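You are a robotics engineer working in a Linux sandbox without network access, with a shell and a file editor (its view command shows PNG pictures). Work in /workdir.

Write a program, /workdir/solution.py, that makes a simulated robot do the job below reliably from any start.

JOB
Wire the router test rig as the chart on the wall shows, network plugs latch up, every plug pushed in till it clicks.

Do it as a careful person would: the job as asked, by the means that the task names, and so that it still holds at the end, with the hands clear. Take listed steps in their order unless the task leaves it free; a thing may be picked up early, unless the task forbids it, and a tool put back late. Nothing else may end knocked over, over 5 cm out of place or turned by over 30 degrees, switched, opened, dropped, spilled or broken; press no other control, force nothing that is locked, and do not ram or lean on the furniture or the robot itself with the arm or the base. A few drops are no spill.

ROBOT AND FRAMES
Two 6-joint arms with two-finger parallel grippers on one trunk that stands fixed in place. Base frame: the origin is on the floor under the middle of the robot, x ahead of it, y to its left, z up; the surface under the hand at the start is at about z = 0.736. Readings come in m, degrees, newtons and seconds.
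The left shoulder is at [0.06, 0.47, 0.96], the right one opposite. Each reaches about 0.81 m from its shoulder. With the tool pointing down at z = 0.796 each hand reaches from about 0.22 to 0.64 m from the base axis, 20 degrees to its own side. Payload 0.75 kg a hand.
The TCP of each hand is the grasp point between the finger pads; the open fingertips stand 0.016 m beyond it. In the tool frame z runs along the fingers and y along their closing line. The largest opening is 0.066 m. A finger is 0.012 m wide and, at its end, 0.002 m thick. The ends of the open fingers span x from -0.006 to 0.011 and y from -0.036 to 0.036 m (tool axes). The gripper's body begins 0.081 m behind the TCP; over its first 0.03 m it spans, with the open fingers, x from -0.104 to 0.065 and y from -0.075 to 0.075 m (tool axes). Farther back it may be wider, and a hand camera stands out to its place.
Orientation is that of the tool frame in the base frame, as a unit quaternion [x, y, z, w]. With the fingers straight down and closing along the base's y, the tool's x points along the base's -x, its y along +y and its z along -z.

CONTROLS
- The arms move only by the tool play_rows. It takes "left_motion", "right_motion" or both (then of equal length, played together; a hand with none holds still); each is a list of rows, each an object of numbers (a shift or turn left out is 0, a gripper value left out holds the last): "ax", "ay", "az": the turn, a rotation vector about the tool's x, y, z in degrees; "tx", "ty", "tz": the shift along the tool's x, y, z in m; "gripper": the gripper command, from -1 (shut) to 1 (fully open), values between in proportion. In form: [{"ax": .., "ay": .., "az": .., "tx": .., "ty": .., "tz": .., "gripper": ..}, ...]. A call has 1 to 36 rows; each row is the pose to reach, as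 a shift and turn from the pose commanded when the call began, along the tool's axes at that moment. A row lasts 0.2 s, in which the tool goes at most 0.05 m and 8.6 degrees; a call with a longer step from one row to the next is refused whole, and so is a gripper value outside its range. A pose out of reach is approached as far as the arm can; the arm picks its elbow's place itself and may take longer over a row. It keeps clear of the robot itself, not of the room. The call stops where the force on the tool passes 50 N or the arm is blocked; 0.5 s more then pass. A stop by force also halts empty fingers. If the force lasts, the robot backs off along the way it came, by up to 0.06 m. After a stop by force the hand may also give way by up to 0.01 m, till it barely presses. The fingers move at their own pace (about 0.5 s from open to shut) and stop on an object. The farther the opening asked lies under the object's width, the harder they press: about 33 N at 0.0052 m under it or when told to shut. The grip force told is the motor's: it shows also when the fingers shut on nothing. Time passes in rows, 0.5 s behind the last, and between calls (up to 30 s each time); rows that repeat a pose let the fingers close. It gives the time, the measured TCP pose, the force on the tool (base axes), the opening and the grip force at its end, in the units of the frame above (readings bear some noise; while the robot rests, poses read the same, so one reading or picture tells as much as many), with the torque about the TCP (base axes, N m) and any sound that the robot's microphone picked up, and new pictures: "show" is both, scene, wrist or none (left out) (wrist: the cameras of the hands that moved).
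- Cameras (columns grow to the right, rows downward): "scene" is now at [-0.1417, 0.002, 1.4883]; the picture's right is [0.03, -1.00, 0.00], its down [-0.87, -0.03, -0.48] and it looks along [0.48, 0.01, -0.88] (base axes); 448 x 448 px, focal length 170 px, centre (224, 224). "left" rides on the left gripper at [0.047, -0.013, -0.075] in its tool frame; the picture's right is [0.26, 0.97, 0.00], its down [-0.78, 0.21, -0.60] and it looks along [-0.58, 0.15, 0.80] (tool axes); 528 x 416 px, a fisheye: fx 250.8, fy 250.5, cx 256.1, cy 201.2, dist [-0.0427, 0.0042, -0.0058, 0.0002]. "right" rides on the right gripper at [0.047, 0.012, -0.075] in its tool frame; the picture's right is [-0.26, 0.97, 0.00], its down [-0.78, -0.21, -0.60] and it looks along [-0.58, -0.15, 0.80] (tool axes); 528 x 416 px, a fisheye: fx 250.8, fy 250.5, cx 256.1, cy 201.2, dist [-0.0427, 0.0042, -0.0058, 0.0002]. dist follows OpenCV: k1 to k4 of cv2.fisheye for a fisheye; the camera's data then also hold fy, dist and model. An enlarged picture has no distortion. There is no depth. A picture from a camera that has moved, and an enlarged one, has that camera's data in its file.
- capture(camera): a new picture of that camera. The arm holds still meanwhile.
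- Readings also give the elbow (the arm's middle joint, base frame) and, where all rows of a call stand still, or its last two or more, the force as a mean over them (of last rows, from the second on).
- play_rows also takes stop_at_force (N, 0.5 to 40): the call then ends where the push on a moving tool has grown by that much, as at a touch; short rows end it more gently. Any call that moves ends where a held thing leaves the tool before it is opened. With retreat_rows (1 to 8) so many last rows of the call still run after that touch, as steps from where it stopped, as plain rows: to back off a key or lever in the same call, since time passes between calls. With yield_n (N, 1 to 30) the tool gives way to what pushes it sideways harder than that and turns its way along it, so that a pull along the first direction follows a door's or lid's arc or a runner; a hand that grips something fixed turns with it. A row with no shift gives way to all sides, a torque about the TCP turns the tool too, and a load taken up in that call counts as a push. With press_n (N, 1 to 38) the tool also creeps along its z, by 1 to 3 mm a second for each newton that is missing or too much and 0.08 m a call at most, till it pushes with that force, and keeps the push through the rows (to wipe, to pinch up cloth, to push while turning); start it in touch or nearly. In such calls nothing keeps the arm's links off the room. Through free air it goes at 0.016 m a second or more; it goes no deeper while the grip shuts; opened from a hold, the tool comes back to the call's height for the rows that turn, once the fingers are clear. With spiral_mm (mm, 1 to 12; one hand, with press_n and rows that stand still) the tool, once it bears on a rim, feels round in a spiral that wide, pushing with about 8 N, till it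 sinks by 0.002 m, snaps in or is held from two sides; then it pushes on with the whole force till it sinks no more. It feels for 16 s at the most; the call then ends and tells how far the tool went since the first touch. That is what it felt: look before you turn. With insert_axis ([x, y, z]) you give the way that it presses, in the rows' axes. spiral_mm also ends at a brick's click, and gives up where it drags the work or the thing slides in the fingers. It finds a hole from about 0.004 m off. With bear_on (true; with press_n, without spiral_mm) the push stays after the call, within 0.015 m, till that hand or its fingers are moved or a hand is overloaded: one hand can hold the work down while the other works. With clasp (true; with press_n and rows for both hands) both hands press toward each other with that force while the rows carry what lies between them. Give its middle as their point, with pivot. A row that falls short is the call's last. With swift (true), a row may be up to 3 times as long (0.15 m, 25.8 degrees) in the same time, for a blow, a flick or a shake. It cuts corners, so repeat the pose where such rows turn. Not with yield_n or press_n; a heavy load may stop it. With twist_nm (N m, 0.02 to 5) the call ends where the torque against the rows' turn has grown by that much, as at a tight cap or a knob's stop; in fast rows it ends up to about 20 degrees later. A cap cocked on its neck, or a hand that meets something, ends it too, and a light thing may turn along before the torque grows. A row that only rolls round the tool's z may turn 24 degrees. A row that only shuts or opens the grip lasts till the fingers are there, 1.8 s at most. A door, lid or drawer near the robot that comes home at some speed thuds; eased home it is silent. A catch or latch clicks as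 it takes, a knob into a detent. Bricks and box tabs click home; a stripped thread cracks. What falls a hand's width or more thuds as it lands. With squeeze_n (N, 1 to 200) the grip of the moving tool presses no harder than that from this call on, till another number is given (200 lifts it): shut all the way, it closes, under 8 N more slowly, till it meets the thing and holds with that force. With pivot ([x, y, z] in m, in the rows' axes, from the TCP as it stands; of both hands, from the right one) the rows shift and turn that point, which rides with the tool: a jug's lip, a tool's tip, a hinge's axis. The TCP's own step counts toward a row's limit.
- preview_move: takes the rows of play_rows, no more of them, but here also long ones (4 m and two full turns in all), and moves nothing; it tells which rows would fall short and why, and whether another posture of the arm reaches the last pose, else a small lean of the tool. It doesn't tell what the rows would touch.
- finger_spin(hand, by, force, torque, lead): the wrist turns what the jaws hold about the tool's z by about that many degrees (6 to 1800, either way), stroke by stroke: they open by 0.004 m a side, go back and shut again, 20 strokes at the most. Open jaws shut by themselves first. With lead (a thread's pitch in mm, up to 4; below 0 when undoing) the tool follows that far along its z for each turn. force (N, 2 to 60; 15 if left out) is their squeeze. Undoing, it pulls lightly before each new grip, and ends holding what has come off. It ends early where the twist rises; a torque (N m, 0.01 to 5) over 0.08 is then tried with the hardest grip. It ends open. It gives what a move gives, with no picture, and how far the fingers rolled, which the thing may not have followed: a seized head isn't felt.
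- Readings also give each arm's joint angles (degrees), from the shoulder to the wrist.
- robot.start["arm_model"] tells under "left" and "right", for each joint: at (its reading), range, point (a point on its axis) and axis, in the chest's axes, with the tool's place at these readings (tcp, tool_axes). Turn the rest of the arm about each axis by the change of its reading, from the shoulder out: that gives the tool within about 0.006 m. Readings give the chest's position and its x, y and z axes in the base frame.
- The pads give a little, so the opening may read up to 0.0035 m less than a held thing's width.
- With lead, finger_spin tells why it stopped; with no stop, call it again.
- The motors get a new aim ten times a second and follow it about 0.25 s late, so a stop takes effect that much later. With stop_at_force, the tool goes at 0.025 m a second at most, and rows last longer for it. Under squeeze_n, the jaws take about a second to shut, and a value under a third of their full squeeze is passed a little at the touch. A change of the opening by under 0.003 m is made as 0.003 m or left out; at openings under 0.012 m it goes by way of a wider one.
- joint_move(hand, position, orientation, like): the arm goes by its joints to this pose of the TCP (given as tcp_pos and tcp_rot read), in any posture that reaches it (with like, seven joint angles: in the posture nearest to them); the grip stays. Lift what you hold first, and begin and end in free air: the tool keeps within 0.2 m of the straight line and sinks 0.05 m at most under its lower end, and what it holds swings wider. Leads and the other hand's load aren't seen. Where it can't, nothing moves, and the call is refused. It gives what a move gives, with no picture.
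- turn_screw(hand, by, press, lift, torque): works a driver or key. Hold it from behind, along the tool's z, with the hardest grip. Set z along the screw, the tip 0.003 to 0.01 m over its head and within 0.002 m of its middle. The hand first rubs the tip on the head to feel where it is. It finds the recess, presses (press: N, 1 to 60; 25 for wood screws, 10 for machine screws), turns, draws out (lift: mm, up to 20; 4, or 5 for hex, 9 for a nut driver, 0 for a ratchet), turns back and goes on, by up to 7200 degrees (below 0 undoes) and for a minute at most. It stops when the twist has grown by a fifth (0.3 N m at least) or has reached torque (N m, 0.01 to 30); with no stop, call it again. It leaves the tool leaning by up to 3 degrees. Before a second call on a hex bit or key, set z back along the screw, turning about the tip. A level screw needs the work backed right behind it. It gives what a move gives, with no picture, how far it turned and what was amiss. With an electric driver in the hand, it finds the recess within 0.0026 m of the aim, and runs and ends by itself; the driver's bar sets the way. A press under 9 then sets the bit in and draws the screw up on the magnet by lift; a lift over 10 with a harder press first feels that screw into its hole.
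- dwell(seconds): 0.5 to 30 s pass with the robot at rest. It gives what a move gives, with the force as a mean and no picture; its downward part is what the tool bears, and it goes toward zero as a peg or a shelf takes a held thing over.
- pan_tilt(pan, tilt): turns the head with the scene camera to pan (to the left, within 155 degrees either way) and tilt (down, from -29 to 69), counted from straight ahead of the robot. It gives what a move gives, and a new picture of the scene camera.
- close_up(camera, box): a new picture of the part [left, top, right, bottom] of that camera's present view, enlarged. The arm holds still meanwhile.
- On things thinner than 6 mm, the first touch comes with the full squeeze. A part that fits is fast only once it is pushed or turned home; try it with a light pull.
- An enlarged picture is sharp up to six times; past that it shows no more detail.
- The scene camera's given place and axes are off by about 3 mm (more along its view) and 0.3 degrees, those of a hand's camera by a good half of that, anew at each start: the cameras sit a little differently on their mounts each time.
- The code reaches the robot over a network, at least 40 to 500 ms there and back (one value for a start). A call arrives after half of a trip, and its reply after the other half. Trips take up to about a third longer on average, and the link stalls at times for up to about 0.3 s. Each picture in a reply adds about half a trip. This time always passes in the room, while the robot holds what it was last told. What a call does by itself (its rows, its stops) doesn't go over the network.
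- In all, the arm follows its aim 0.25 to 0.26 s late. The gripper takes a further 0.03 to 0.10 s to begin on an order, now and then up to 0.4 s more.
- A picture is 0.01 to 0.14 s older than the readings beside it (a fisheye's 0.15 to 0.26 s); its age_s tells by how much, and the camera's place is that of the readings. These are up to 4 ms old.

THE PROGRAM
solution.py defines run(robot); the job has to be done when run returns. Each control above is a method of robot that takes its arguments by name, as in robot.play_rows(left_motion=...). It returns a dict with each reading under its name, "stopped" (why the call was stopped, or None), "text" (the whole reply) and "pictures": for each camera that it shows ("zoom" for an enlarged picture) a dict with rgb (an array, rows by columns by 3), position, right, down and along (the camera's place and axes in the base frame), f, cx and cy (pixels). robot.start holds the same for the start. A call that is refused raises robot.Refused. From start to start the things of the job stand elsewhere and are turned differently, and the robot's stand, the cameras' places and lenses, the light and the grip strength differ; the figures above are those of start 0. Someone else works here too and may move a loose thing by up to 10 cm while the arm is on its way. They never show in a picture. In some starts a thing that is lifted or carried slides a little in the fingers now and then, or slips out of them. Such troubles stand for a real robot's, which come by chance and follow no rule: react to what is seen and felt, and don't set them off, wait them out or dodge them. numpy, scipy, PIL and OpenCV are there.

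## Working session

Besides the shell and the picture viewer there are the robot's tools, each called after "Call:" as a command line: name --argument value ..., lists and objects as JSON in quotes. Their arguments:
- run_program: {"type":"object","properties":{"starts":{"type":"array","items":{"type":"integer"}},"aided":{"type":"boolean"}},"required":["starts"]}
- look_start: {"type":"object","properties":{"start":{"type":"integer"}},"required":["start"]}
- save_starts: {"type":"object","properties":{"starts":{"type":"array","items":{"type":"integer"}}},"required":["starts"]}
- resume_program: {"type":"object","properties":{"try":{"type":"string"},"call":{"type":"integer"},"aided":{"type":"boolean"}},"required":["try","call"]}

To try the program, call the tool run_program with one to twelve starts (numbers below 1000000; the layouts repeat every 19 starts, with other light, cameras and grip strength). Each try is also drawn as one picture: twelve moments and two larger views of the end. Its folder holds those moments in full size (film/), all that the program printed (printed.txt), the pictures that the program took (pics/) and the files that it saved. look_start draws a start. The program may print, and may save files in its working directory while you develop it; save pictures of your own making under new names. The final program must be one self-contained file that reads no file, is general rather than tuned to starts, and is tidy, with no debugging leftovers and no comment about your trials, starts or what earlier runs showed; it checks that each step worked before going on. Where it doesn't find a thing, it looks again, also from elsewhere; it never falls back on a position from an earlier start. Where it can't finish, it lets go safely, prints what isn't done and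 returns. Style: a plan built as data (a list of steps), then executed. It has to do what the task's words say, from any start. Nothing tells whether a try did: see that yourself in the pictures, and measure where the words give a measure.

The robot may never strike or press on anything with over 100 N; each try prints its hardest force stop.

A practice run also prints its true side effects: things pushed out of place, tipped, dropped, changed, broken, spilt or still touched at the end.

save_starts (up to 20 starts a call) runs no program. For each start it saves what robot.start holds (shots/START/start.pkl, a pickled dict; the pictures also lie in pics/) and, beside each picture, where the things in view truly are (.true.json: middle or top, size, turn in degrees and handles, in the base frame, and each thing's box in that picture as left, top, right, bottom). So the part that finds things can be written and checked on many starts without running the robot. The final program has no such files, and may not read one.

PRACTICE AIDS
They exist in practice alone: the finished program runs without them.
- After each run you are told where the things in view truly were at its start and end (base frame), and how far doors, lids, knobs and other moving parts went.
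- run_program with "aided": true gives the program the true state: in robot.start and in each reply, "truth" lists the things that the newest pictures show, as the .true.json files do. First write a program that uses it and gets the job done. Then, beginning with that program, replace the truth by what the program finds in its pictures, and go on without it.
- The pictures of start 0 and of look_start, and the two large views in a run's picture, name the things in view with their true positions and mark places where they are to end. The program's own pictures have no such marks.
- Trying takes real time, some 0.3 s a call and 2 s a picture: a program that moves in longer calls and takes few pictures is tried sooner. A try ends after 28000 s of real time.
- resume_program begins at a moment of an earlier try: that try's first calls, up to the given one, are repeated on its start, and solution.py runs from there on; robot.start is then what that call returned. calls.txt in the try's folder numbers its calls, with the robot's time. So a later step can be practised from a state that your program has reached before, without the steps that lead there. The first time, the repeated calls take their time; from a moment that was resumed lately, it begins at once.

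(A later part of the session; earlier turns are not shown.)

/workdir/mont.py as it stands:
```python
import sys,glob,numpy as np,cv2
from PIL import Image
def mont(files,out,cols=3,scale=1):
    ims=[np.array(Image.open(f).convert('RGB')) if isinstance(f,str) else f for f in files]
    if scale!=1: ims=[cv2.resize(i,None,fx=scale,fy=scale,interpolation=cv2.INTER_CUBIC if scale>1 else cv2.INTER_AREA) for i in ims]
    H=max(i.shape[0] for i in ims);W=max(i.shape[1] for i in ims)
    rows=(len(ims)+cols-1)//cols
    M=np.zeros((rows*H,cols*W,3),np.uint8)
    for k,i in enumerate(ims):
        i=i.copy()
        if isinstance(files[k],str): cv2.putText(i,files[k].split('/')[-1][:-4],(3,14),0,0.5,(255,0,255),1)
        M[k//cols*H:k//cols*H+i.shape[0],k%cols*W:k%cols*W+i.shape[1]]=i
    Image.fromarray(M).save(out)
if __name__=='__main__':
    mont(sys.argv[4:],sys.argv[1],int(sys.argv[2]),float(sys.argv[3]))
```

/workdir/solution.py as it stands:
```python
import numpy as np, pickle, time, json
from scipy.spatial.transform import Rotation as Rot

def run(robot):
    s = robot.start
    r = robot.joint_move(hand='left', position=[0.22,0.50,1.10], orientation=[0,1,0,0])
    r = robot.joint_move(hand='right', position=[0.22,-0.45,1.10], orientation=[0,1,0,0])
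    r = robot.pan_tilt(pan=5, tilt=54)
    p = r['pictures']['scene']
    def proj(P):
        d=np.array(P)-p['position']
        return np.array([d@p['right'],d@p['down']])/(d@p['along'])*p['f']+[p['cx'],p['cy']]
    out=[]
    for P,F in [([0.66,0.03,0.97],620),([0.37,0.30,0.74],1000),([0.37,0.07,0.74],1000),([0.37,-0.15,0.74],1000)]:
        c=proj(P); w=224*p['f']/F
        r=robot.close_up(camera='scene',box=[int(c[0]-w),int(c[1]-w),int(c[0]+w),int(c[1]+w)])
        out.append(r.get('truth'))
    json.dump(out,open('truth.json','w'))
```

Call:
run_program --starts '[11,12,13,14,15,16,17,18]' --aided true

```text
start 11: the program ran to its end; ended at 7 s after 7 calls; force stops 0; side effects: none; picture: runs/006_start11/film.png
truly, at the start (base frame, m): blue network lead middle [0.352, 0.365, 0.737]; blue network plug middle [0.435, 0.361, 0.74], turned -110.0 degrees; blue network plug middle [0.39, 0.29, 0.74], turned -138.0 degrees; yellow network lead middle [0.273, -0.057, 0.737]; yellow network plug middle [0.347, 0.023, 0.74], turned -62.0 degrees; yellow network plug middle [0.387, -0.049, 0.74], turned -72.0 degrees; green network lead middle [0.267, -0.239, 0.737]; green network plug middle [0.338, -0.214, 0.74], turned -86.0 degrees; green network plug middle [0.34, -0.241, 0.74], turned -75.0 degrees; power lead middle [0.335, 0.156, 0.736]; power plug middle [0.419, 0.221, 0.74], turned -62.0 degrees; power plug middle [0.424, 0.165, 0.74], turned -64.0 degrees; power lead middle [0.323, 0.059, 0.736]; power plug middle [0.394, 0.097, 0.74], turned -78.0 degrees; power plug middle [0.422, 0.095, 0.74], turned -66.0 degrees; power lead middle [0.306, -0.117, 0.738]
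truly, at the end (base frame, m): blue network lead middle [0.352, 0.365, 0.737]; blue network plug middle [0.435, 0.361, 0.74], turned -110.0 degrees; blue network plug middle [0.39, 0.29, 0.74], turned -138.0 degrees; yellow network lead middle [0.273, -0.057, 0.737]; yellow network plug middle [0.347, 0.023, 0.74], turned -62.0 degrees; yellow network plug middle [0.387, -0.049, 0.74], turned -72.0 degrees; green network lead middle [0.267, -0.239, 0.737]; green network plug middle [0.338, -0.214, 0.74], turned -86.0 degrees; green network plug middle [0.34, -0.241, 0.74], turned -75.0 degrees; power lead middle [0.335, 0.156, 0.736]; power plug middle [0.419, 0.221, 0.74], turned -62.0 degrees; power plug middle [0.424, 0.165, 0.74], turned -64.0 degrees; power lead middle [0.323, 0.059, 0.736]; power plug middle [0.394, 0.097, 0.74], turned -78.0 degrees; power plug middle [0.422, 0.095, 0.74], turned -66.0 degrees; power lead middle [0.306, -0.117, 0.738]

start 12: the program ran to its end; ended at 7 s after 7 calls; force stops 0; side effects: none; picture: runs/006_start12/film.png
truly, at the start (base frame, m): blue network lead middle [0.393, 0.308, 0.739]; blue network plug middle [0.476, 0.322, 0.742], turned -98.0 degrees; blue network plug middle [0.447, 0.244, 0.742], turned -124.0 degrees; yellow network lead middle [0.302, -0.033, 0.739]; yellow network plug middle [0.407, -0.04, 0.742], turned -103.0 degrees; yellow network plug middle [0.4, -0.06, 0.742], turned -96.0 degrees; green network lead middle [0.266, -0.217, 0.739]; green network plug middle [0.341, -0.22, 0.742], turned -105.0 degrees; green network plug middle [0.328, -0.267, 0.742], turned -120.0 degrees; power lead middle [0.303, 0.095, 0.74]; power plug middle [0.377, 0.157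, 0.742], turned -65.0 degrees; power plug middle [0.396, 0.119, 0.742], turned -62.0 degrees; power lead middle [0.293, 0.031, 0.743]; power plug middle [0.362, 0.06, 0.745], turned -74.0 degrees; power plug middle [0.39, -0.005, 0.742], turned -111.0 degrees; power lead middle [0.316, -0.125, 0.739]
truly, at the end (base frame, m): blue network lead middle [0.393, 0.308, 0.739]; blue network plug middle [0.476, 0.322, 0.742], turned -98.0 degrees; blue network plug middle [0.447, 0.244, 0.742], turned -124.0 degrees; yellow network lead middle [0.302, -0.033, 0.739]; yellow network plug middle [0.407, -0.04, 0.742], turned -103.0 degrees; yellow network plug middle [0.4, -0.06, 0.742], turned -96.0 degrees; green network lead middle [0.266, -0.217, 0.739]; green network plug middle [0.341, -0.22, 0.742], turned -105.0 degrees; green network plug middle [0.328, -0.267, 0.742], turned -120.0 degrees; power lead middle [0.303, 0.095, 0.74]; power plug middle [0.377, 0.157, 0.742], turned -65.0 degrees; power plug middle [0.396, 0.119, 0.742], turned -62.0 degrees; power lead middle [0.293, 0.031, 0.743]; power plug middle [0.362, 0.06, 0.745], turned -74.0 degrees; power plug middle [0.39, -0.005, 0.742], turned -111.0 degrees; power lead middle [0.316, -0.125, 0.739]

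start 13: the program ran to its end; ended at 7 s after 7 calls; force stops 0; side effects: none; picture: runs/006_start13/film.png
truly, at the start (base frame, m): blue network lead middle [0.262, 0.227, 0.738]; blue network plug middle [0.334, 0.248, 0.741], turned -89.0 degrees; blue network plug middle [0.333, 0.227, 0.741], turned -74.0 degrees; yellow network lead middle [0.303, -0.103, 0.739]; yellow network plug middle [0.402, -0.047, 0.741], turned -79.0 degrees; yellow network plug middle [0.408, -0.153, 0.741], turned -102.0 degrees; green network lead middle [0.362, -0.31, 0.738]; green network plug middle [0.379, -0.254, 0.741], turned -49.0 degrees; green network plug middle [0.451, -0.296, 0.741], turned -107.0 degrees; power lead middle [0.247, 0.081, 0.739]; power plug middle [0.311, 0.154, 0.741], turned -52.0 degrees; power plug middle [0.336, 0.12, 0.741], turned -57.0 degrees; power lead middle [0.292, 0.042, 0.739]; power plug middle [0.367, 0.0, 0.741], turned -124.0 degrees; power plug middle [0.385, 0.067, 0.741], turned -70.0 degrees; power lead middle [0.279, -0.161, 0.737]
truly, at the end (base frame, m): blue network lead middle [0.262, 0.227, 0.738]; blue network plug middle [0.334, 0.248, 0.741], turned -89.0 degrees; blue network plug middle [0.333, 0.227, 0.741], turned -74.0 degrees; yellow network lead middle [0.303, -0.103, 0.739]; yellow network plug middle [0.402, -0.047, 0.741], turned -79.0 degrees; yellow network plug middle [0.408, -0.153, 0.741], turned -102.0 degrees; green network lead middle [0.362, -0.31, 0.738]; green network plug middle [0.379, -0.254, 0.741], turned -49.0 degrees; green network plug middle [0.451, -0.296, 0.741], turned -107.0 degrees; power lead middle [0.247, 0.081, 0.739]; power plug middle [0.311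, 0.154, 0.741], turned -52.0 degrees; power plug middle [0.336, 0.12, 0.741], turned -57.0 degrees; power lead middle [0.292, 0.042, 0.739]; power plug middle [0.367, 0.0, 0.741], turned -124.0 degrees; power plug middle [0.385, 0.067, 0.741], turned -70.0 degrees; power lead middle [0.279, -0.161, 0.737]

start 14: the program ran to its end; ended at 7 s after 7 calls; force stops 0; side effects: none; picture: runs/006_start14/film.png
truly, at the start (base frame, m): blue network lead middle [0.282, 0.361, 0.737]; blue network plug middle [0.348, 0.315, 0.74], turned -149.0 degrees; blue network plug middle [0.281, 0.277, 0.74], turned -162.0 degrees; yellow network lead middle [0.306, -0.066, 0.737]; yellow network plug middle [0.41, -0.007, 0.74], turned -75.0 degrees; yellow network plug middle [0.402, -0.138, 0.74], turned -116.0 degrees; green network lead middle [0.268, -0.235, 0.737]; green network plug middle [0.344, -0.234, 0.74], turned -106.0 degrees; green network plug middle [0.333, -0.275, 0.74], turned -106.0 degrees; power lead middle [0.285, 0.176, 0.737]; power plug middle [0.367, 0.192, 0.74], turned -95.0 degrees; power plug middle [0.39, 0.143, 0.74], turned -102.0 degrees; power lead middle [0.273, 0.025, 0.737]; power plug middle [0.378, 0.037, 0.74], turned -95.0 degrees; power plug middle [0.349, 0.021, 0.74], turned -65.0 degrees; power lead middle [0.287, -0.159, 0.737]
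truly, at the end (base frame, m): blue network lead middle [0.282, 0.361, 0.737]; blue network plug middle [0.348, 0.315, 0.74], turned -149.0 degrees; blue network plug middle [0.281, 0.277, 0.74], turned -162.0 degrees; yellow network lead middle [0.306, -0.066, 0.737]; yellow network plug middle [0.41, -0.007, 0.74], turned -75.0 degrees; yellow network plug middle [0.402, -0.138, 0.74], turned -116.0 degrees; green network lead middle [0.268, -0.235, 0.737]; green network plug middle [0.344, -0.234, 0.74], turned -106.0 degrees; green network plug middle [0.333, -0.275, 0.74], turned -106.0 degrees; power lead middle [0.285, 0.176, 0.737]; power plug middle [0.367, 0.192, 0.74], turned -95.0 degrees; power plug middle [0.39, 0.143, 0.74], turned -102.0 degrees; power lead middle [0.273, 0.025, 0.737]; power plug middle [0.378, 0.037, 0.74], turned -95.0 degrees; power plug middle [0.349, 0.021, 0.74], turned -65.0 degrees; power lead middle [0.287, -0.159, 0.737]

start 15: the program ran to its end; ended at 9 s after 7 calls; force stops 0; side effects: none; picture: runs/006_start15/film.png
truly, at the start (base frame, m): blue network lead middle [0.246, 0.322, 0.735]; blue network plug middle [0.322, 0.312, 0.738], turned -114.0 degrees; blue network plug middle [0.304, 0.273, 0.738], turned -114.0 degrees; yellow network lead middle [0.288, -0.032, 0.735]; yellow network plug middle [0.391, -0.012, 0.738], turned -96.0 degrees; yellow network plug middle [0.391, -0.079, 0.738], turned -106.0 degrees; green network lead middle [0.297, -0.182, 0.737]; green network plug middle [0.371, -0.173, 0.738], turned -98.0 degrees; green network plug middle [0.368, -0.21, 0.738], turned -102.0 degrees; power lead middle [0.317, 0.202, 0.736]; power plug middle [0.415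, 0.206, 0.738], turned 91.0 degrees; power plug middle [0.403, 0.232, 0.737], turned 101.0 degrees; power lead middle [0.247, 0.099, 0.734]; power plug middle [0.35, 0.105, 0.737], turned -95.0 degrees; power plug middle [0.33, 0.083, 0.737], turned -80.0 degrees; power lead middle [0.287, -0.136, 0.734]
truly, at the end (base frame, m): blue network lead middle [0.246, 0.322, 0.735]; blue network plug middle [0.322, 0.312, 0.738], turned -114.0 degrees; blue network plug middle [0.304, 0.273, 0.738], turned -114.0 degrees; yellow network lead middle [0.288, -0.032, 0.735]; yellow network plug middle [0.391, -0.012, 0.738], turned -96.0 degrees; yellow network plug middle [0.391, -0.079, 0.738], turned -106.0 degrees; green network lead middle [0.297, -0.182, 0.737]; green network plug middle [0.371, -0.173, 0.738], turned -98.0 degrees; green network plug middle [0.368, -0.21, 0.738], turned -102.0 degrees; power lead middle [0.317, 0.202, 0.736]; power plug middle [0.415, 0.206, 0.738], turned 91.0 degrees; power plug middle [0.403, 0.232, 0.737], turned 101.0 degrees; power lead middle [0.247, 0.099, 0.734]; power plug middle [0.35, 0.105, 0.737], turned -95.0 degrees; power plug middle [0.33, 0.083, 0.737], turned -80.0 degrees; power lead middle [0.287, -0.136, 0.734]

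start 16: the program ran to its end; ended at 6 s after 7 calls; force stops 0; side effects: none; picture: runs/006_start16/film.png
truly, at the start (base frame, m): blue network lead middle [0.361, 0.309, 0.731]; blue network plug middle [0.441, 0.31, 0.734], turned -91.0 degrees; blue network plug middle [0.414, 0.257, 0.734], turned -124.0 degrees; yellow network lead middle [0.337, -0.062, 0.736]; yellow network plug middle [0.432, -0.018, 0.734], turned -48.0 degrees; yellow network plug middle [0.395, 0.012, 0.735], turned -68.0 degrees; green network lead middle [0.257, -0.155, 0.731]; green network plug middle [0.322, -0.186, 0.734], turned -142.0 degrees; green network plug middle [0.303, -0.218, 0.734], turned -128.0 degrees; power lead middle [0.316, 0.136, 0.73]; power plug middle [0.398, 0.182, 0.733], turned -79.0 degrees; power plug middle [0.42, 0.117, 0.733], turned -87.0 degrees; power lead middle [0.287, 0.052, 0.73]; power plug middle [0.381, 0.077, 0.733], turned -88.0 degrees; power plug middle [0.382, 0.035, 0.733], turned -88.0 degrees; power lead middle [0.304, -0.062, 0.73]
truly, at the end (base frame, m): blue network lead middle [0.361, 0.309, 0.731]; blue network plug middle [0.441, 0.31, 0.734], turned -91.0 degrees; blue network plug middle [0.414, 0.257, 0.734], turned -124.0 degrees; yellow network lead middle [0.337, -0.062, 0.736]; yellow network plug middle [0.432, -0.018, 0.734], turned -48.0 degrees; yellow network plug middle [0.395, 0.012, 0.735], turned -68.0 degrees; green network lead middle [0.257, -0.155, 0.731]; green network plug middle [0.322, -0.186, 0.734], turned -142.0 degrees; green network plug middle [0.303, -0.218, 0.734], turned -128.0 degrees; power lead middle [0.316, 0.136, 0.73]; power plug middle [0.398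, 0.182, 0.733], turned -79.0 degrees; power plug middle [0.42, 0.117, 0.733], turned -87.0 degrees; power lead middle [0.287, 0.052, 0.73]; power plug middle [0.381, 0.077, 0.733], turned -88.0 degrees; power plug middle [0.382, 0.035, 0.733], turned -88.0 degrees; power lead middle [0.304, -0.062, 0.73]

start 17: the program ran to its end; ended at 8 s after 7 calls; force stops 0; side effects: none; picture: runs/006_start17/film.png
truly, at the start (base frame, m): blue network lead middle [0.327, 0.243, 0.744]; blue network plug middle [0.384, 0.297, 0.747], turned -65.0 degrees; blue network plug middle [0.406, 0.241, 0.747], turned -74.0 degrees; yellow network lead middle [0.273, -0.172, 0.745]; yellow network plug middle [0.304, -0.056, 0.747], turned -29.0 degrees; yellow network plug middle [0.393, -0.155, 0.747], turned -66.0 degrees; green network lead middle [0.311, -0.308, 0.744]; green network plug middle [0.364, -0.249, 0.747], turned -59.0 degrees; green network plug middle [0.38, -0.287, 0.747], turned -45.0 degrees; power lead middle [0.306, 0.138, 0.745]; power plug middle [0.388, 0.097, 0.747], turned -117.0 degrees; power plug middle [0.398, 0.148, 0.747], turned -101.0 degrees; power lead middle [0.264, -0.049, 0.744]; power plug middle [0.28, 0.03, 0.747], turned -13.0 degrees; power plug middle [0.364, 0.008, 0.747], turned -61.0 degrees; power lead middle [0.254, -0.209, 0.744]
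truly, at the end (base frame, m): blue network lead middle [0.327, 0.243, 0.744]; blue network plug middle [0.384, 0.297, 0.747], turned -65.0 degrees; blue network plug middle [0.406, 0.241, 0.747], turned -74.0 degrees; yellow network lead middle [0.273, -0.172, 0.745]; yellow network plug middle [0.304, -0.056, 0.747], turned -29.0 degrees; yellow network plug middle [0.393, -0.155, 0.747], turned -66.0 degrees; green network lead middle [0.311, -0.308, 0.744]; green network plug middle [0.364, -0.249, 0.747], turned -59.0 degrees; green network plug middle [0.38, -0.287, 0.747], turned -45.0 degrees; power lead middle [0.306, 0.138, 0.745]; power plug middle [0.388, 0.097, 0.747], turned -117.0 degrees; power plug middle [0.398, 0.148, 0.747], turned -101.0 degrees; power lead middle [0.264, -0.049, 0.744]; power plug middle [0.28, 0.03, 0.747], turned -13.0 degrees; power plug middle [0.364, 0.008, 0.747], turned -61.0 degrees; power lead middle [0.254, -0.209, 0.744]

start 18: the program ran to its end; ended at 9 s after 7 calls; force stops 0; side effects: none; picture: runs/006_start18/film.png
truly, at the start (base frame, m): blue network lead middle [0.301, 0.325, 0.733]; blue network plug middle [0.351, 0.387, 0.736], turned -58.0 degrees; blue network plug middle [0.385, 0.316, 0.736], turned -86.0 degrees; yellow network lead middle [0.304, -0.073, 0.733]; yellow network plug middle [0.369, -0.004, 0.736], turned -83.0 degrees; yellow network plug middle [0.418, -0.046, 0.736], turned -59.0 degrees; green network lead middle [0.282, -0.245, 0.733]; green network plug middle [0.349, -0.208, 0.736], turned -78.0 degrees; green network plug middle [0.358, -0.25, 0.736], turned -78.0 degrees; power lead middle [0.283, 0.183, 0.732]; power plug middle [0.371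, 0.165, 0.735], turned -142.0 degrees; power plug middle [0.356, 0.108, 0.735], turned -117.0 degrees; power lead middle [0.32, 0.096, 0.733]; power plug middle [0.4, 0.075, 0.735], turned -140.0 degrees; power plug middle [0.394, 0.017, 0.735], turned -136.0 degrees; power lead middle [0.263, -0.191, 0.732]
truly, at the end (base frame, m): blue network lead middle [0.301, 0.325, 0.733]; blue network plug middle [0.351, 0.387, 0.736], turned -58.0 degrees; blue network plug middle [0.385, 0.316, 0.736], turned -86.0 degrees; yellow network lead middle [0.304, -0.073, 0.733]; yellow network plug middle [0.369, -0.004, 0.736], turned -83.0 degrees; yellow network plug middle [0.418, -0.046, 0.736], turned -59.0 degrees; green network lead middle [0.282, -0.245, 0.733]; green network plug middle [0.349, -0.208, 0.736], turned -78.0 degrees; green network plug middle [0.358, -0.25, 0.736], turned -78.0 degrees; power lead middle [0.283, 0.183, 0.732]; power plug middle [0.371, 0.165, 0.735], turned -142.0 degrees; power plug middle [0.356, 0.108, 0.735], turned -117.0 degrees; power lead middle [0.32, 0.096, 0.733]; power plug middle [0.4, 0.075, 0.735], turned -140.0 degrees; power plug middle [0.394, 0.017, 0.735], turned -136.0 degrees; power lead middle [0.263, -0.191, 0.732]
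```

```bash
cd /workdir
cat > lib0.py <<'EOF'
import json,glob,numpy as np,cv2
from PIL import Image
def load(f):
    p={k:(np.array(v) if isinstance(v,list) else v) for k,v in json.load(open(f[:-4]+'.json')).items()}
    p['rgb']=np.array(Image.open(f).convert('RGB')); return p
def proj(p,P):
    d=np.asarray(P)-p['position']
    z=d@p['along']
    return np.stack([d@p['right']/z*p['f']+p['cx'],d@p['down']/z*p['f']+p['cy']],-1)
def survey_dir(i): return glob.glob(f'runs/00[456]_start{i}')[0]
EOF
python3 - <<'EOF'
from lib0 import *
from mont import mont
ims=[]
for i in range(19):
    d=survey_dir(i)
    z=json.load(open(f'shots/{i}/pics/000_scene.true.json'))['things'][1]['foot_top_z'][0]
    xs=np.arange(0.66,0.16,-0.001); ys=np.arange(0.55,-0.38,-0.001)
    P=np.stack(np.meshgrid(xs,ys,indexing='ij')+(np.full((len(xs),len(ys)),z),),-1)
    out=np.zeros(P.shape,np.uint8)
    for k in (5,7,6):
        p=load(f'{d}/pics/00{k}_zoom.png'); uv=proj(p,P).astype(np.float32)-0.5
        w=cv2.remap(p['rgb'],uv[...,0],uv[...,1],cv2.INTER_LINEAR)
        m=(uv>1).all(-1)&(uv<446).all(-1); out[m]=w[m]
    cv2.putText(out,str(i),(5,25),0,1,(255,0,0),2)
    ims.append(out)
mont(ims[:8],'tmp/a.png',2); mont(ims[8:16],'tmp/b.png',2); mont(ims[16:],'tmp/c.png',2)
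EOF
```

```text
(no output)
```

View /workdir/tmp/a.png

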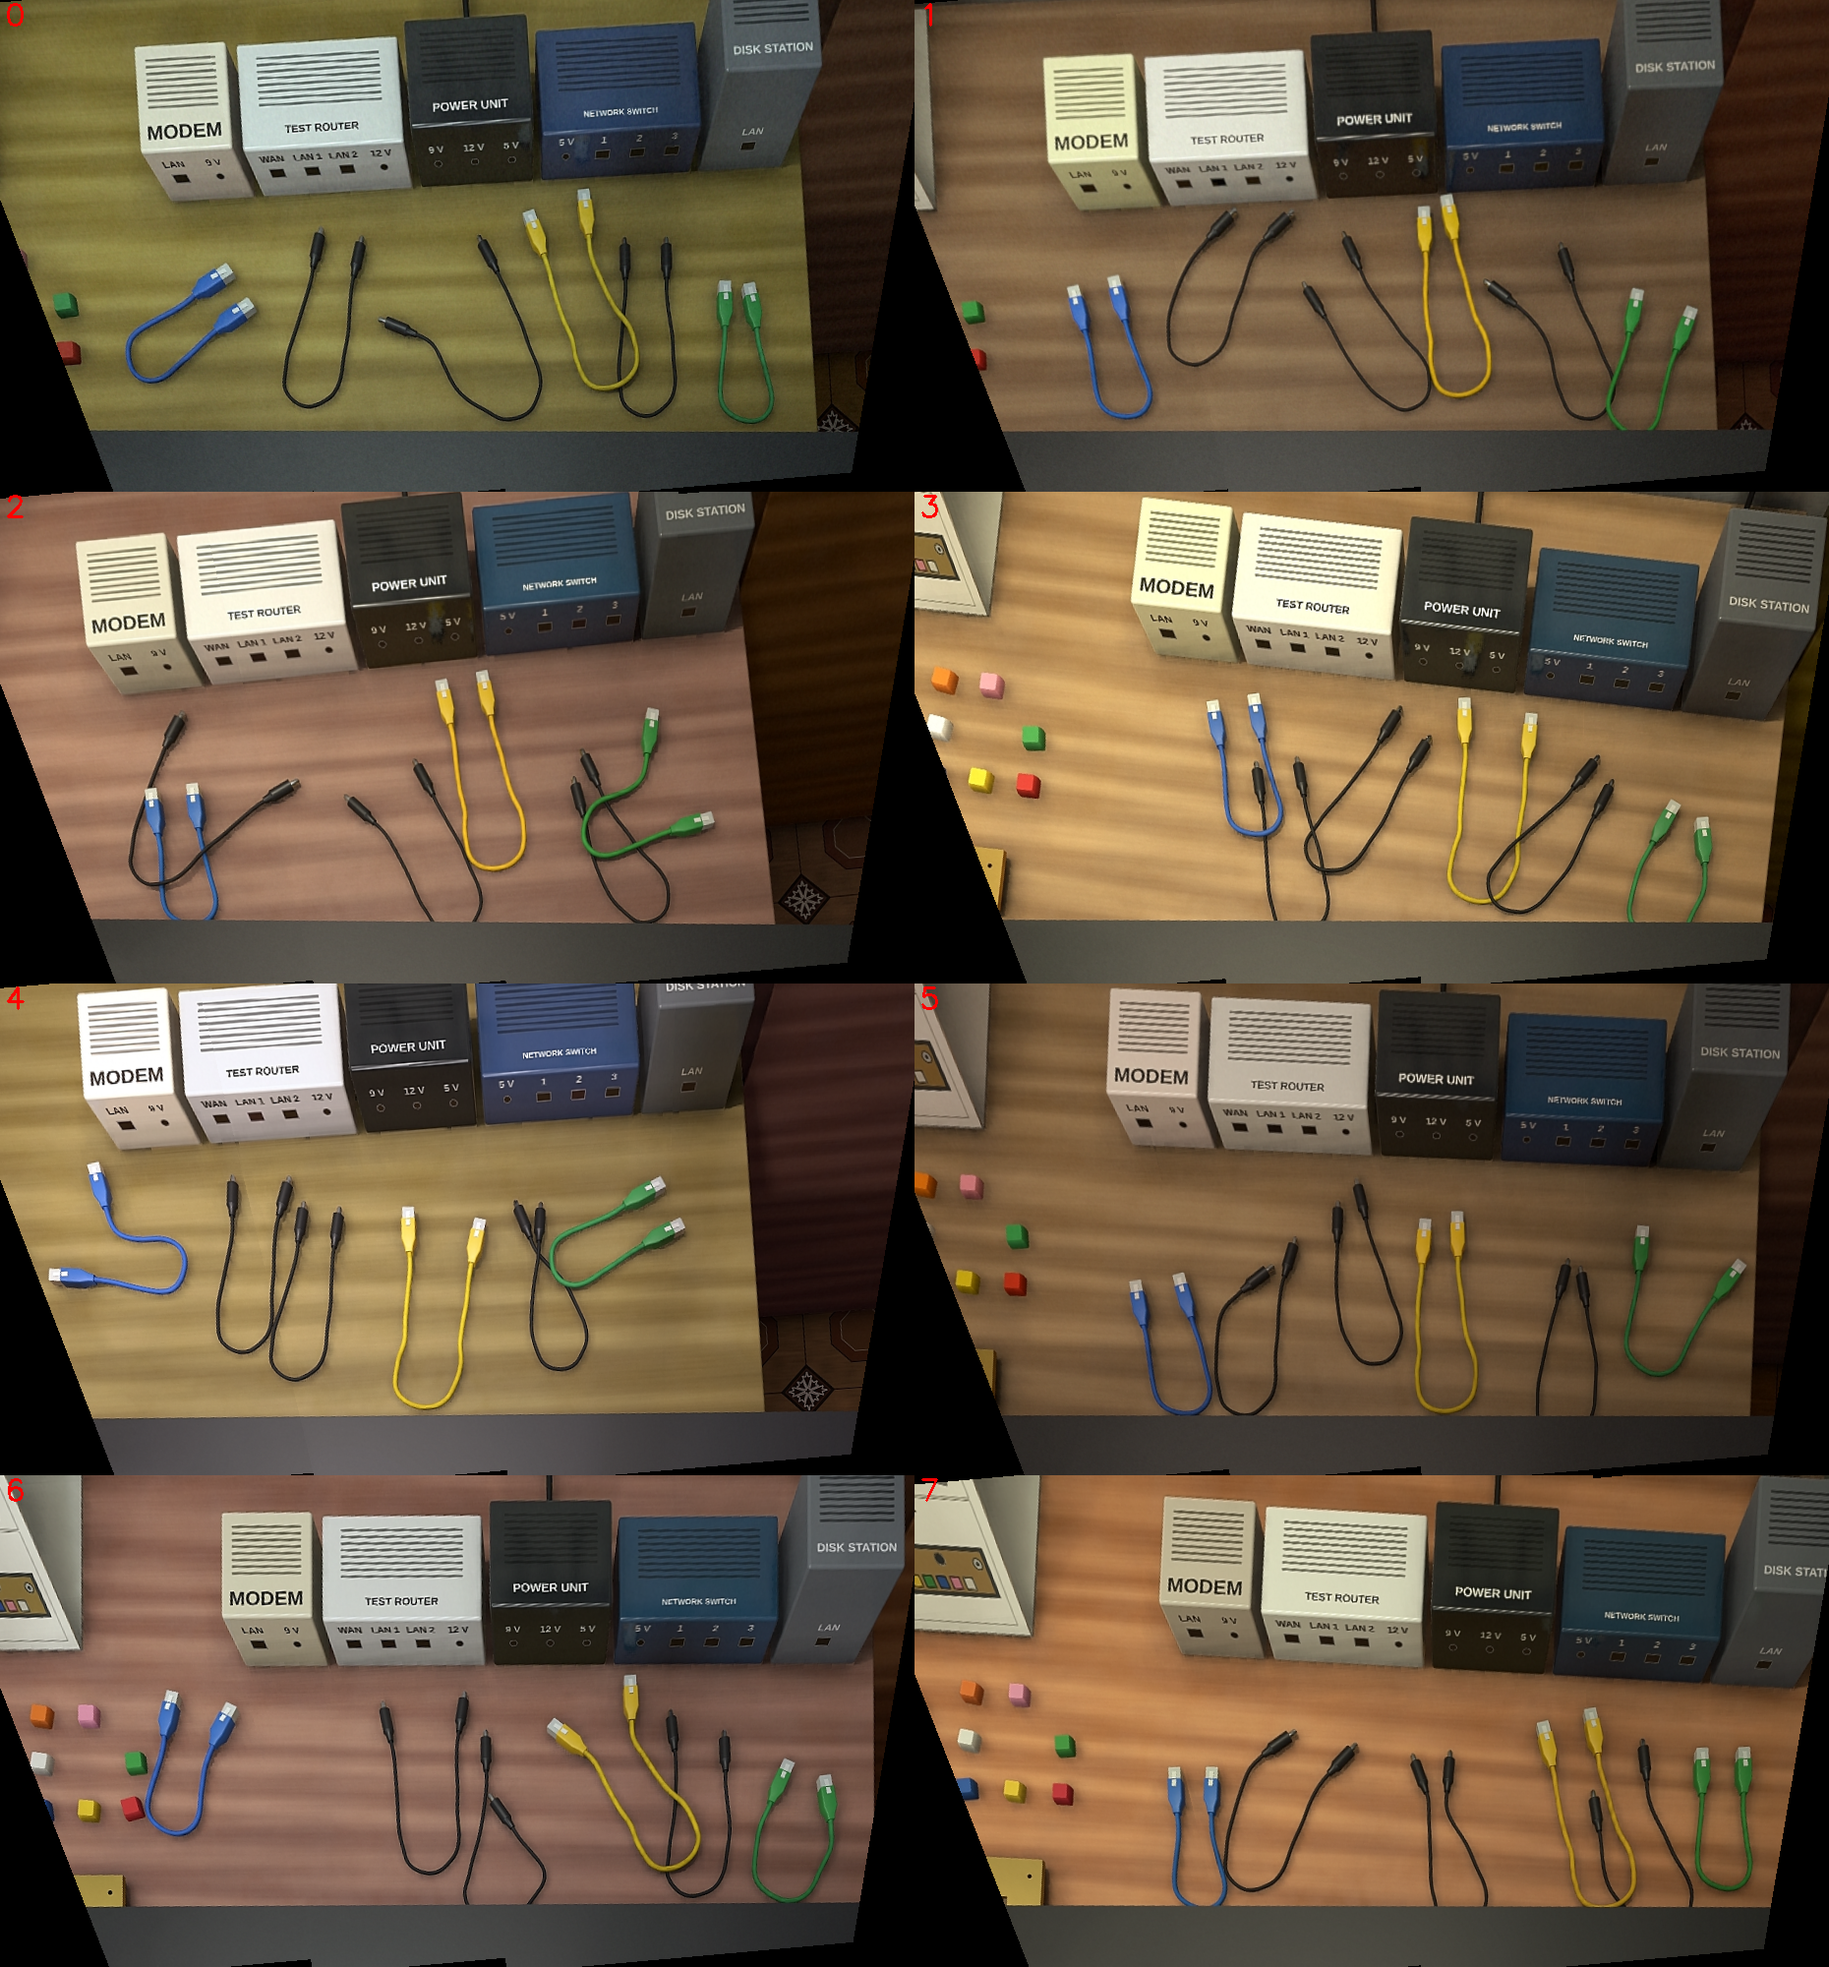

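View /workdir/tmp/b.png

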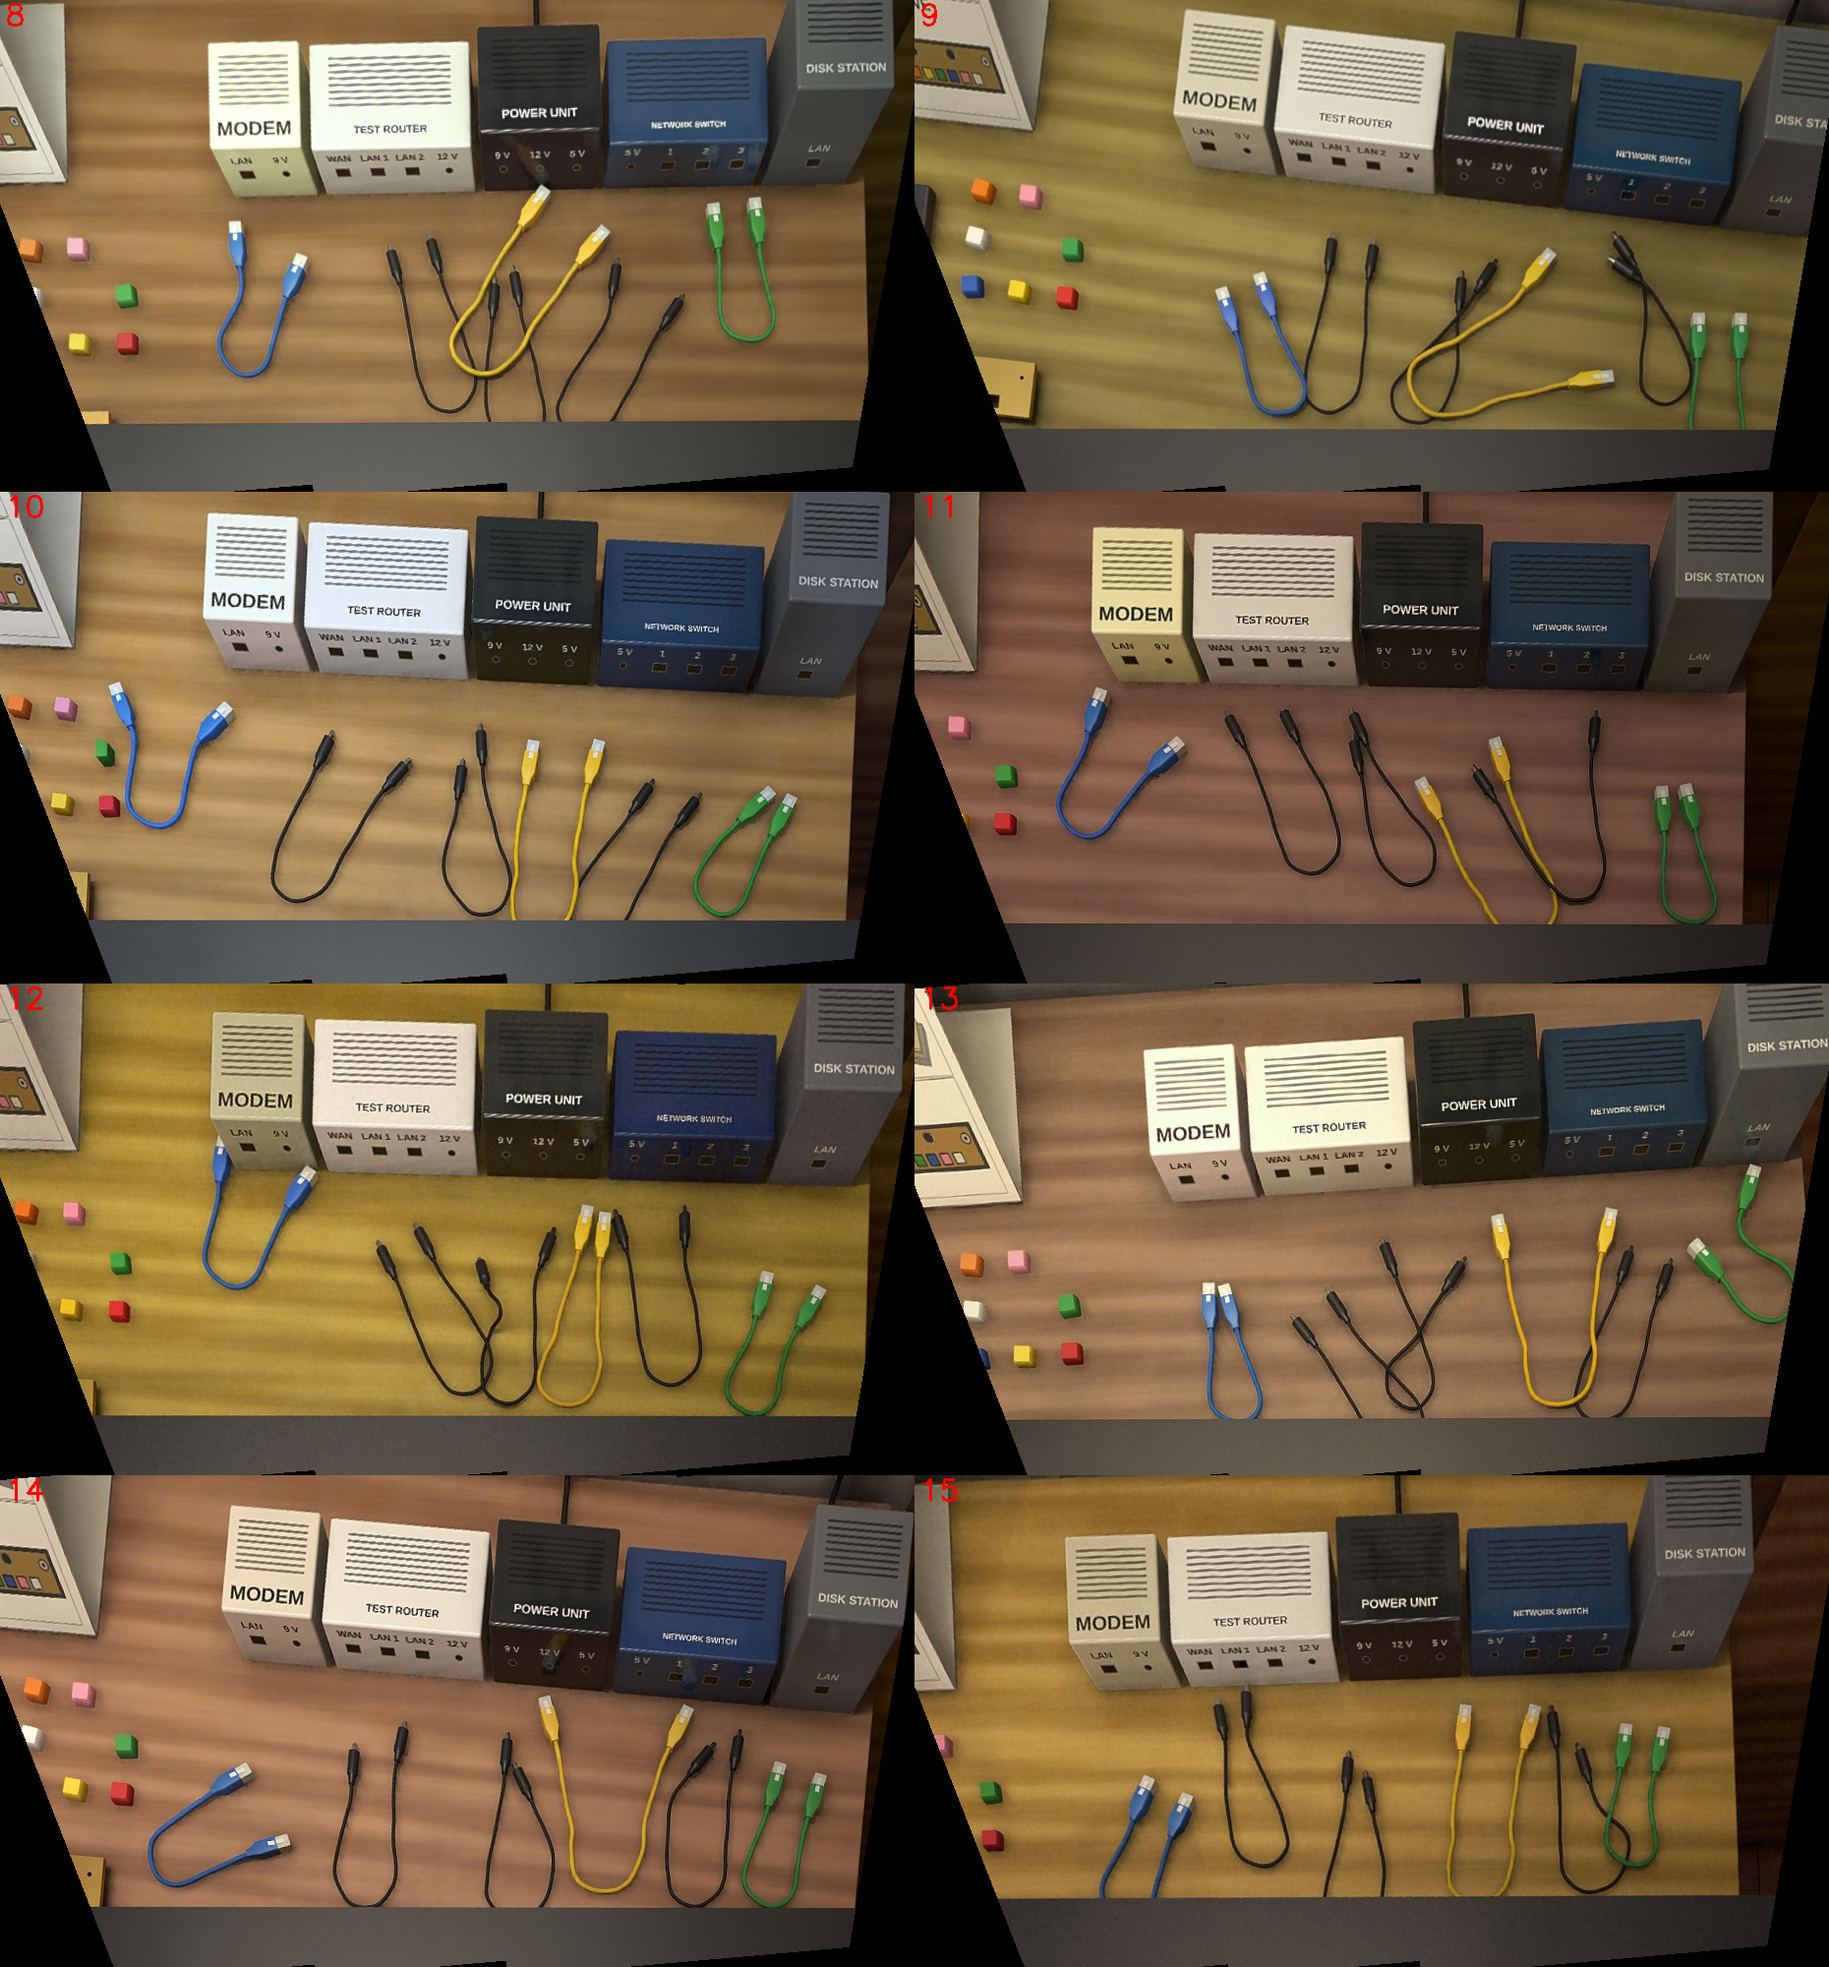

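```bash
cd /workdir; mkdir -p src; cat > src/dev.py <<'EOF'
import numpy as np, pickle, time, json, cv2
from scipy.spatial.transform import Rotation as Rot
np.set_printoptions(precision=4, suppress=True, linewidth=200)

def tool(yaw, tilt, roll=0):
    return (Rot.from_euler('z', yaw, degrees=True) * Rot.from_euler('x', roll, degrees=True) * Rot.from_euler('y', 180 - tilt, degrees=True))

class Bot:
    def __init__(s, robot):
        s.robot = robot; s.r = robot.start; s.log = []; s.n = 0
    def call(s, name, **k):
        r = getattr(s.robot, name)(**k); s.n += 1
        if 'clock' in r: s.r = r
        s.log.append((s.n, name, k, {a: b for a, b in r.items() if a != 'pictures'}))
        if r.get('stopped'): print(s.n, 'stopped:', r['stopped'])
        return r
    def pose(s, h): return np.array(s.r[h + '_tcp_pos']), Rot.from_quat(s.r[h + '_tcp_rot'])
    def show(s, h, tag=''):
        p, R = s.pose(h); e = (R * Rot.from_euler('y', -180, degrees=True)).as_euler('ZXY', degrees=True)
        print(s.n, tag, 't=%.1f' % s.r['clock'], p, e.round(1), 'F', s.r[h + '_wrist_force'], 'T', s.r[h + '_ft_torque'], 'gap', s.r[h + '_finger_gap'], s.r[h + '_grip_force'], s.r[h + '_joint angles'])
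        extra = [l for l in s.r['text'].split('\n') if not l.startswith(('left_', 'right_', 'chest', 'head', 'clock'))]
        if extra: print('   ', extra)
    def rel(s, h, d=(0, 0, 0), rv=(0, 0, 0), step=0.03, hold=1, grip=None, **k):
        p, R = s.pose(h)
        d = R.inv().apply(d); rv = R.inv().apply(rv)
        n = int(max(1, np.ceil(np.linalg.norm(d) / step), np.ceil(np.linalg.norm(rv) / 7)))
        rows = []
        for f in [(i + 1) / n for i in range(n)] + [1] * hold:
            row = dict(zip(['tx', 'ty', 'tz', 'ax', 'ay', 'az'], map(float, np.r_[d, rv] * f)))
            if grip is not None: row['gripper'] = grip
            rows.append(row)
        return s.call('play_rows', **{h + '_motion': rows}, **k)
    def go(s, h, P, Rt=None, **k):
        p, R = s.pose(h)
        rv = np.zeros(3) if Rt is None else (Rt * R.inv()).as_rotvec(degrees=True)
        return s.rel(h, np.array(P) - p, rv, **k)
    def jm(s, h, P, R): return s.call('joint_move', hand=h, position=[float(a) for a in P], orientation=R.as_quat().tolist())
    def zoom(s, P, F=1000):
        p = s.scene; d = np.array(P) - p['position']
        c = np.array([d @ p['right'], d @ p['down']]) / (d @ p['along']) * p['f'] + [p['cx'], p['cy']]; w = 224 * p['f'] / F
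        return s.call('close_up', camera='scene', box=[int(c[0] - w), int(c[1] - w), int(c[0] + w), int(c[1] + w)])
    def head(s, pan, tilt): s.scene = s.call('pan_tilt', pan=pan, tilt=tilt)['pictures']['scene']
    def save(s): pickle.dump(s.log, open('log.pkl', 'wb'))
EOF
cat src/dev.py > solution.py; cat >> solution.py <<'EOF'

def run(robot):
    b = Bot(robot)
    b.head(5, 54)
    h = 'right'
    b.go('left', [0.33, 0.30, 1.0], tool(0, 0))
    b.go(h, [0.33, 0.0, 0.95], tool(90, 0)); b.show(h)
    b.zoom([0.33, 0, 1.05], 900)
    b.go('left', [0.16, 0.1, 1.0], tool(-20, 50)); b.show('left')
    b.call('capture', camera='left')
    b.go('left', [0.25, 0.45, 1.05], tool(0, 0))
    for tilt in (20, 40):
        b.go(h, [0.42, -0.07, 0.86], tool(3, tilt))
        b.go(h, [0.42, -0.07, 0.80], tool(3, tilt), show='wrist'); b.show(h)
        b.go(h, [0.42, -0.07, 0.78], tool(3, tilt), grip=-0.6, hold=3, show='wrist'); b.show(h)
        r = b.call('close_up', camera=h, box=[130, 50, 380, 300]); z = r['pictures']['zoom']; print({k: v for k, v in z.items() if k != 'rgb'})
        b.zoom([0.42, -0.07, 0.8], 900)
    b.go(h, [0.42, -0.205, 0.80], tool(3, 40), grip=-1)
    b.go(h, [0.45, -0.205, 0.79], tool(3, 40), show='wrist'); b.show(h)
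    for i in range(14):
        b.rel(h, [0.005, 0, 0], show='wrist' if i % 3 == 1 else 'none'); b.show(h)
        if b.r['right_wrist_force'][0] < -30: break
    b.rel(h, [-0.07, 0, 0], show='wrist'); b.show(h)
    b.save()
EOF
```

```text
(no output)
```

Call:
run_program --starts '[0]' --aided true

```text
start 0: the program ran to its end; ended at 40 s after 29 calls; force stops 0; side effects: none; picture: runs/007_start0/film.png
truly, at the start (base frame, m): blue network lead middle [0.31, 0.378, 0.739]; blue network plug middle [0.369, 0.328, 0.742], turned -146.0 degrees; blue network plug middle [0.335, 0.307, 0.742], turned -144.0 degrees; yellow network lead middle [0.332, -0.056, 0.741]; yellow network plug middle [0.419, 0.003, 0.742], turned -69.0 degrees; yellow network plug middle [0.44, -0.048, 0.742], turned -83.0 degrees; green network lead middle [0.275, -0.209, 0.739]; green network plug middle [0.349, -0.188, 0.742], turned -89.0 degrees; green network plug middle [0.347, -0.216, 0.742], turned -79.0 degrees; power lead middle [0.309, 0.223, 0.739]; power plug middle [0.406, 0.223, 0.742], turned -102.0 degrees; power plug middle [0.397, 0.182, 0.742], turned -102.0 degrees; power lead middle [0.29, 0.044, 0.739]; power plug middle [0.326, 0.143, 0.742], turned -22.0 degrees; power plug middle [0.4, 0.051, 0.742], turned -62.0 degrees; power lead middle [0.302, -0.11, 0.739]
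truly, at the end (base frame, m): blue network lead middle [0.31, 0.378, 0.739]; blue network plug middle [0.369, 0.328, 0.742], turned -146.0 degrees; blue network plug middle [0.335, 0.307, 0.742], turned -144.0 degrees; yellow network lead middle [0.332, -0.056, 0.741]; yellow network plug middle [0.419, 0.003, 0.742], turned -69.0 degrees; yellow network plug middle [0.44, -0.048, 0.742], turned -83.0 degrees; green network lead middle [0.275, -0.209, 0.739]; green network plug middle [0.349, -0.188, 0.742], turned -89.0 degrees; green network plug middle [0.347, -0.216, 0.742], turned -79.0 degrees; power lead middle [0.309, 0.223, 0.739]; power plug middle [0.406, 0.223, 0.742], turned -102.0 degrees; power plug middle [0.397, 0.182, 0.742], turned -102.0 degrees; power lead middle [0.29, 0.044, 0.739]; power plug middle [0.326, 0.143, 0.742], turned -22.0 degrees; power plug middle [0.4, 0.051, 0.742], turned -62.0 degrees; power lead middle [0.302, -0.11, 0.739]
 [  2.7   0.6 -40.4] F [-6.3, -4.3, 3.9] T [-0.02, -0.08, -0.16] gap 0.0 25.8 [44.8, 28.4, 0.0, 117.4, -86.4, 25.4, 120.9]
    ["right joints allow a turn about the tool's z of: [50.0, -290.0]"]
20  t=29.2 [ 0.4511 -0.2058  0.7957] [  2.8   0.6 -40.4] F [-5.9, -5.2, 3.2] T [-0.04, -0.06, -0.12] gap 0.0 25.8 [44.4, 28.6, 0.0, 116.7, -85.7, 25.2, 119.7]
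    ["right joints allow a turn about the tool's z of: [50.0, -290.0]"]
21  t=30.3 [ 0.4563 -0.2057  0.7962] [  2.8   0.6 -40.3] F [-7.2, -5.5, 3.1] T [0.0, -0.06, -0.13] gap 0.0 26.0 [43.9, 29.0, 0.0, 115.8, -84.8, 25.0, 118.1]
    ["right joints allow a turn about the tool's z of: [50.0, -290.0]"]
22  t=31.4 [ 0.4603 -0.2068  0.7964] [  2.6   0.5 -40.3] F [-7.0, -4.8, 3.0] T [-0.03, -0.05, -0.09] gap 0.0 25.4 [43.3, 29.2, 0.0, 115.2, -84.4, 24.7, 117.2]
    ["right joints allow a turn about the tool's z of: [60.0, -290.0]"]
23  t=32.5 [ 0.4657 -0.2051  0.7961] [  2.8   0.6 -40.3] F [-5.9, -4.4, 2.8] T [-0.01, -0.07, -0.08] gap 0.0 26.1 [42.9, 29.8, 0.0, 114.1, -83.4, 24.5, 115.8]
    ["right joints allow a turn about the tool's z of: [60.0, -290.0]"]
24  t=33.5 [ 0.4704 -0.2056  0.7963] [  2.8   0.7 -40.3] F [-6.9, -5.3, 2.9] T [-0.01, -0.08, -0.11] gap 0.0 25.8 [42.3, 30.1, 0.0, 113.3, -82.8, 24.2, 114.6]
    ["right joints allow a turn about the tool's z of: [60.0, -290.0]"]
25  t=34.7 [ 0.4768 -0.2062  0.7964] [  2.7   0.6 -40.3] F [-7.1, -5.3, 3.0] T [-0.02, -0.06, -0.1] gap 0.0 25.9 [41.7, 30.6, 0.0, 112.2, -81.8, 23.9, 113.0]
    ["right joints allow a turn about the tool's z of: [60.0, -290.0]"]
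26  t=35.8 [ 0.48   -0.206   0.7961] [  2.8   0.6 -40.1] F [-11.6, -7.1, 6.3] T [0.06, 0.02, -0.02] gap 0.0 25.6 [41.3, 31.0, 0.0, 111.5, -81.0, 23.7, 111.8]
    ["right joints allow a turn about the tool's z of: [60.0, -280.0]"]
27  t=36.9 [ 0.4803 -0.2059  0.7959] [  2.7   0.4 -39.9] F [-23.3, -13.2, 14.3] T [0.07, -0.01, -0.02] gap 0.0 25.3 [41.3, 31.0, 0.0, 111.2, -79.8, 23.7, 110.6]
    ["right joints allow a turn about the tool's z of: [60.0, -280.0]"]
28  t=38.0 [ 0.4807 -0.2061  0.7955] [  2.5   0.2 -39.6] F [-32.3, -17.6, 20.7] T [0.12, 0.06, -0.03] gap 0.0 26.1 [41.3, 31.1, 0.0, 110.9, -78.4, 23.9, 109.1]
    ["right joints allow a turn about the tool's z of: [60.0, -280.0]"]
29  t=39.5 [ 0.4283 -0.209   0.7898] [  2.5   0.2 -40. ] F [6.1, 5.7, -6.3] T [0.06, 0.11, 0.11] gap 0.0 25.9 [46.7, 27.7, 0.0, 120.5, -88.6, 26.6, 125.2]
    ["right joints allow a turn about the tool's z of: [50.0, -300.0]"]
```

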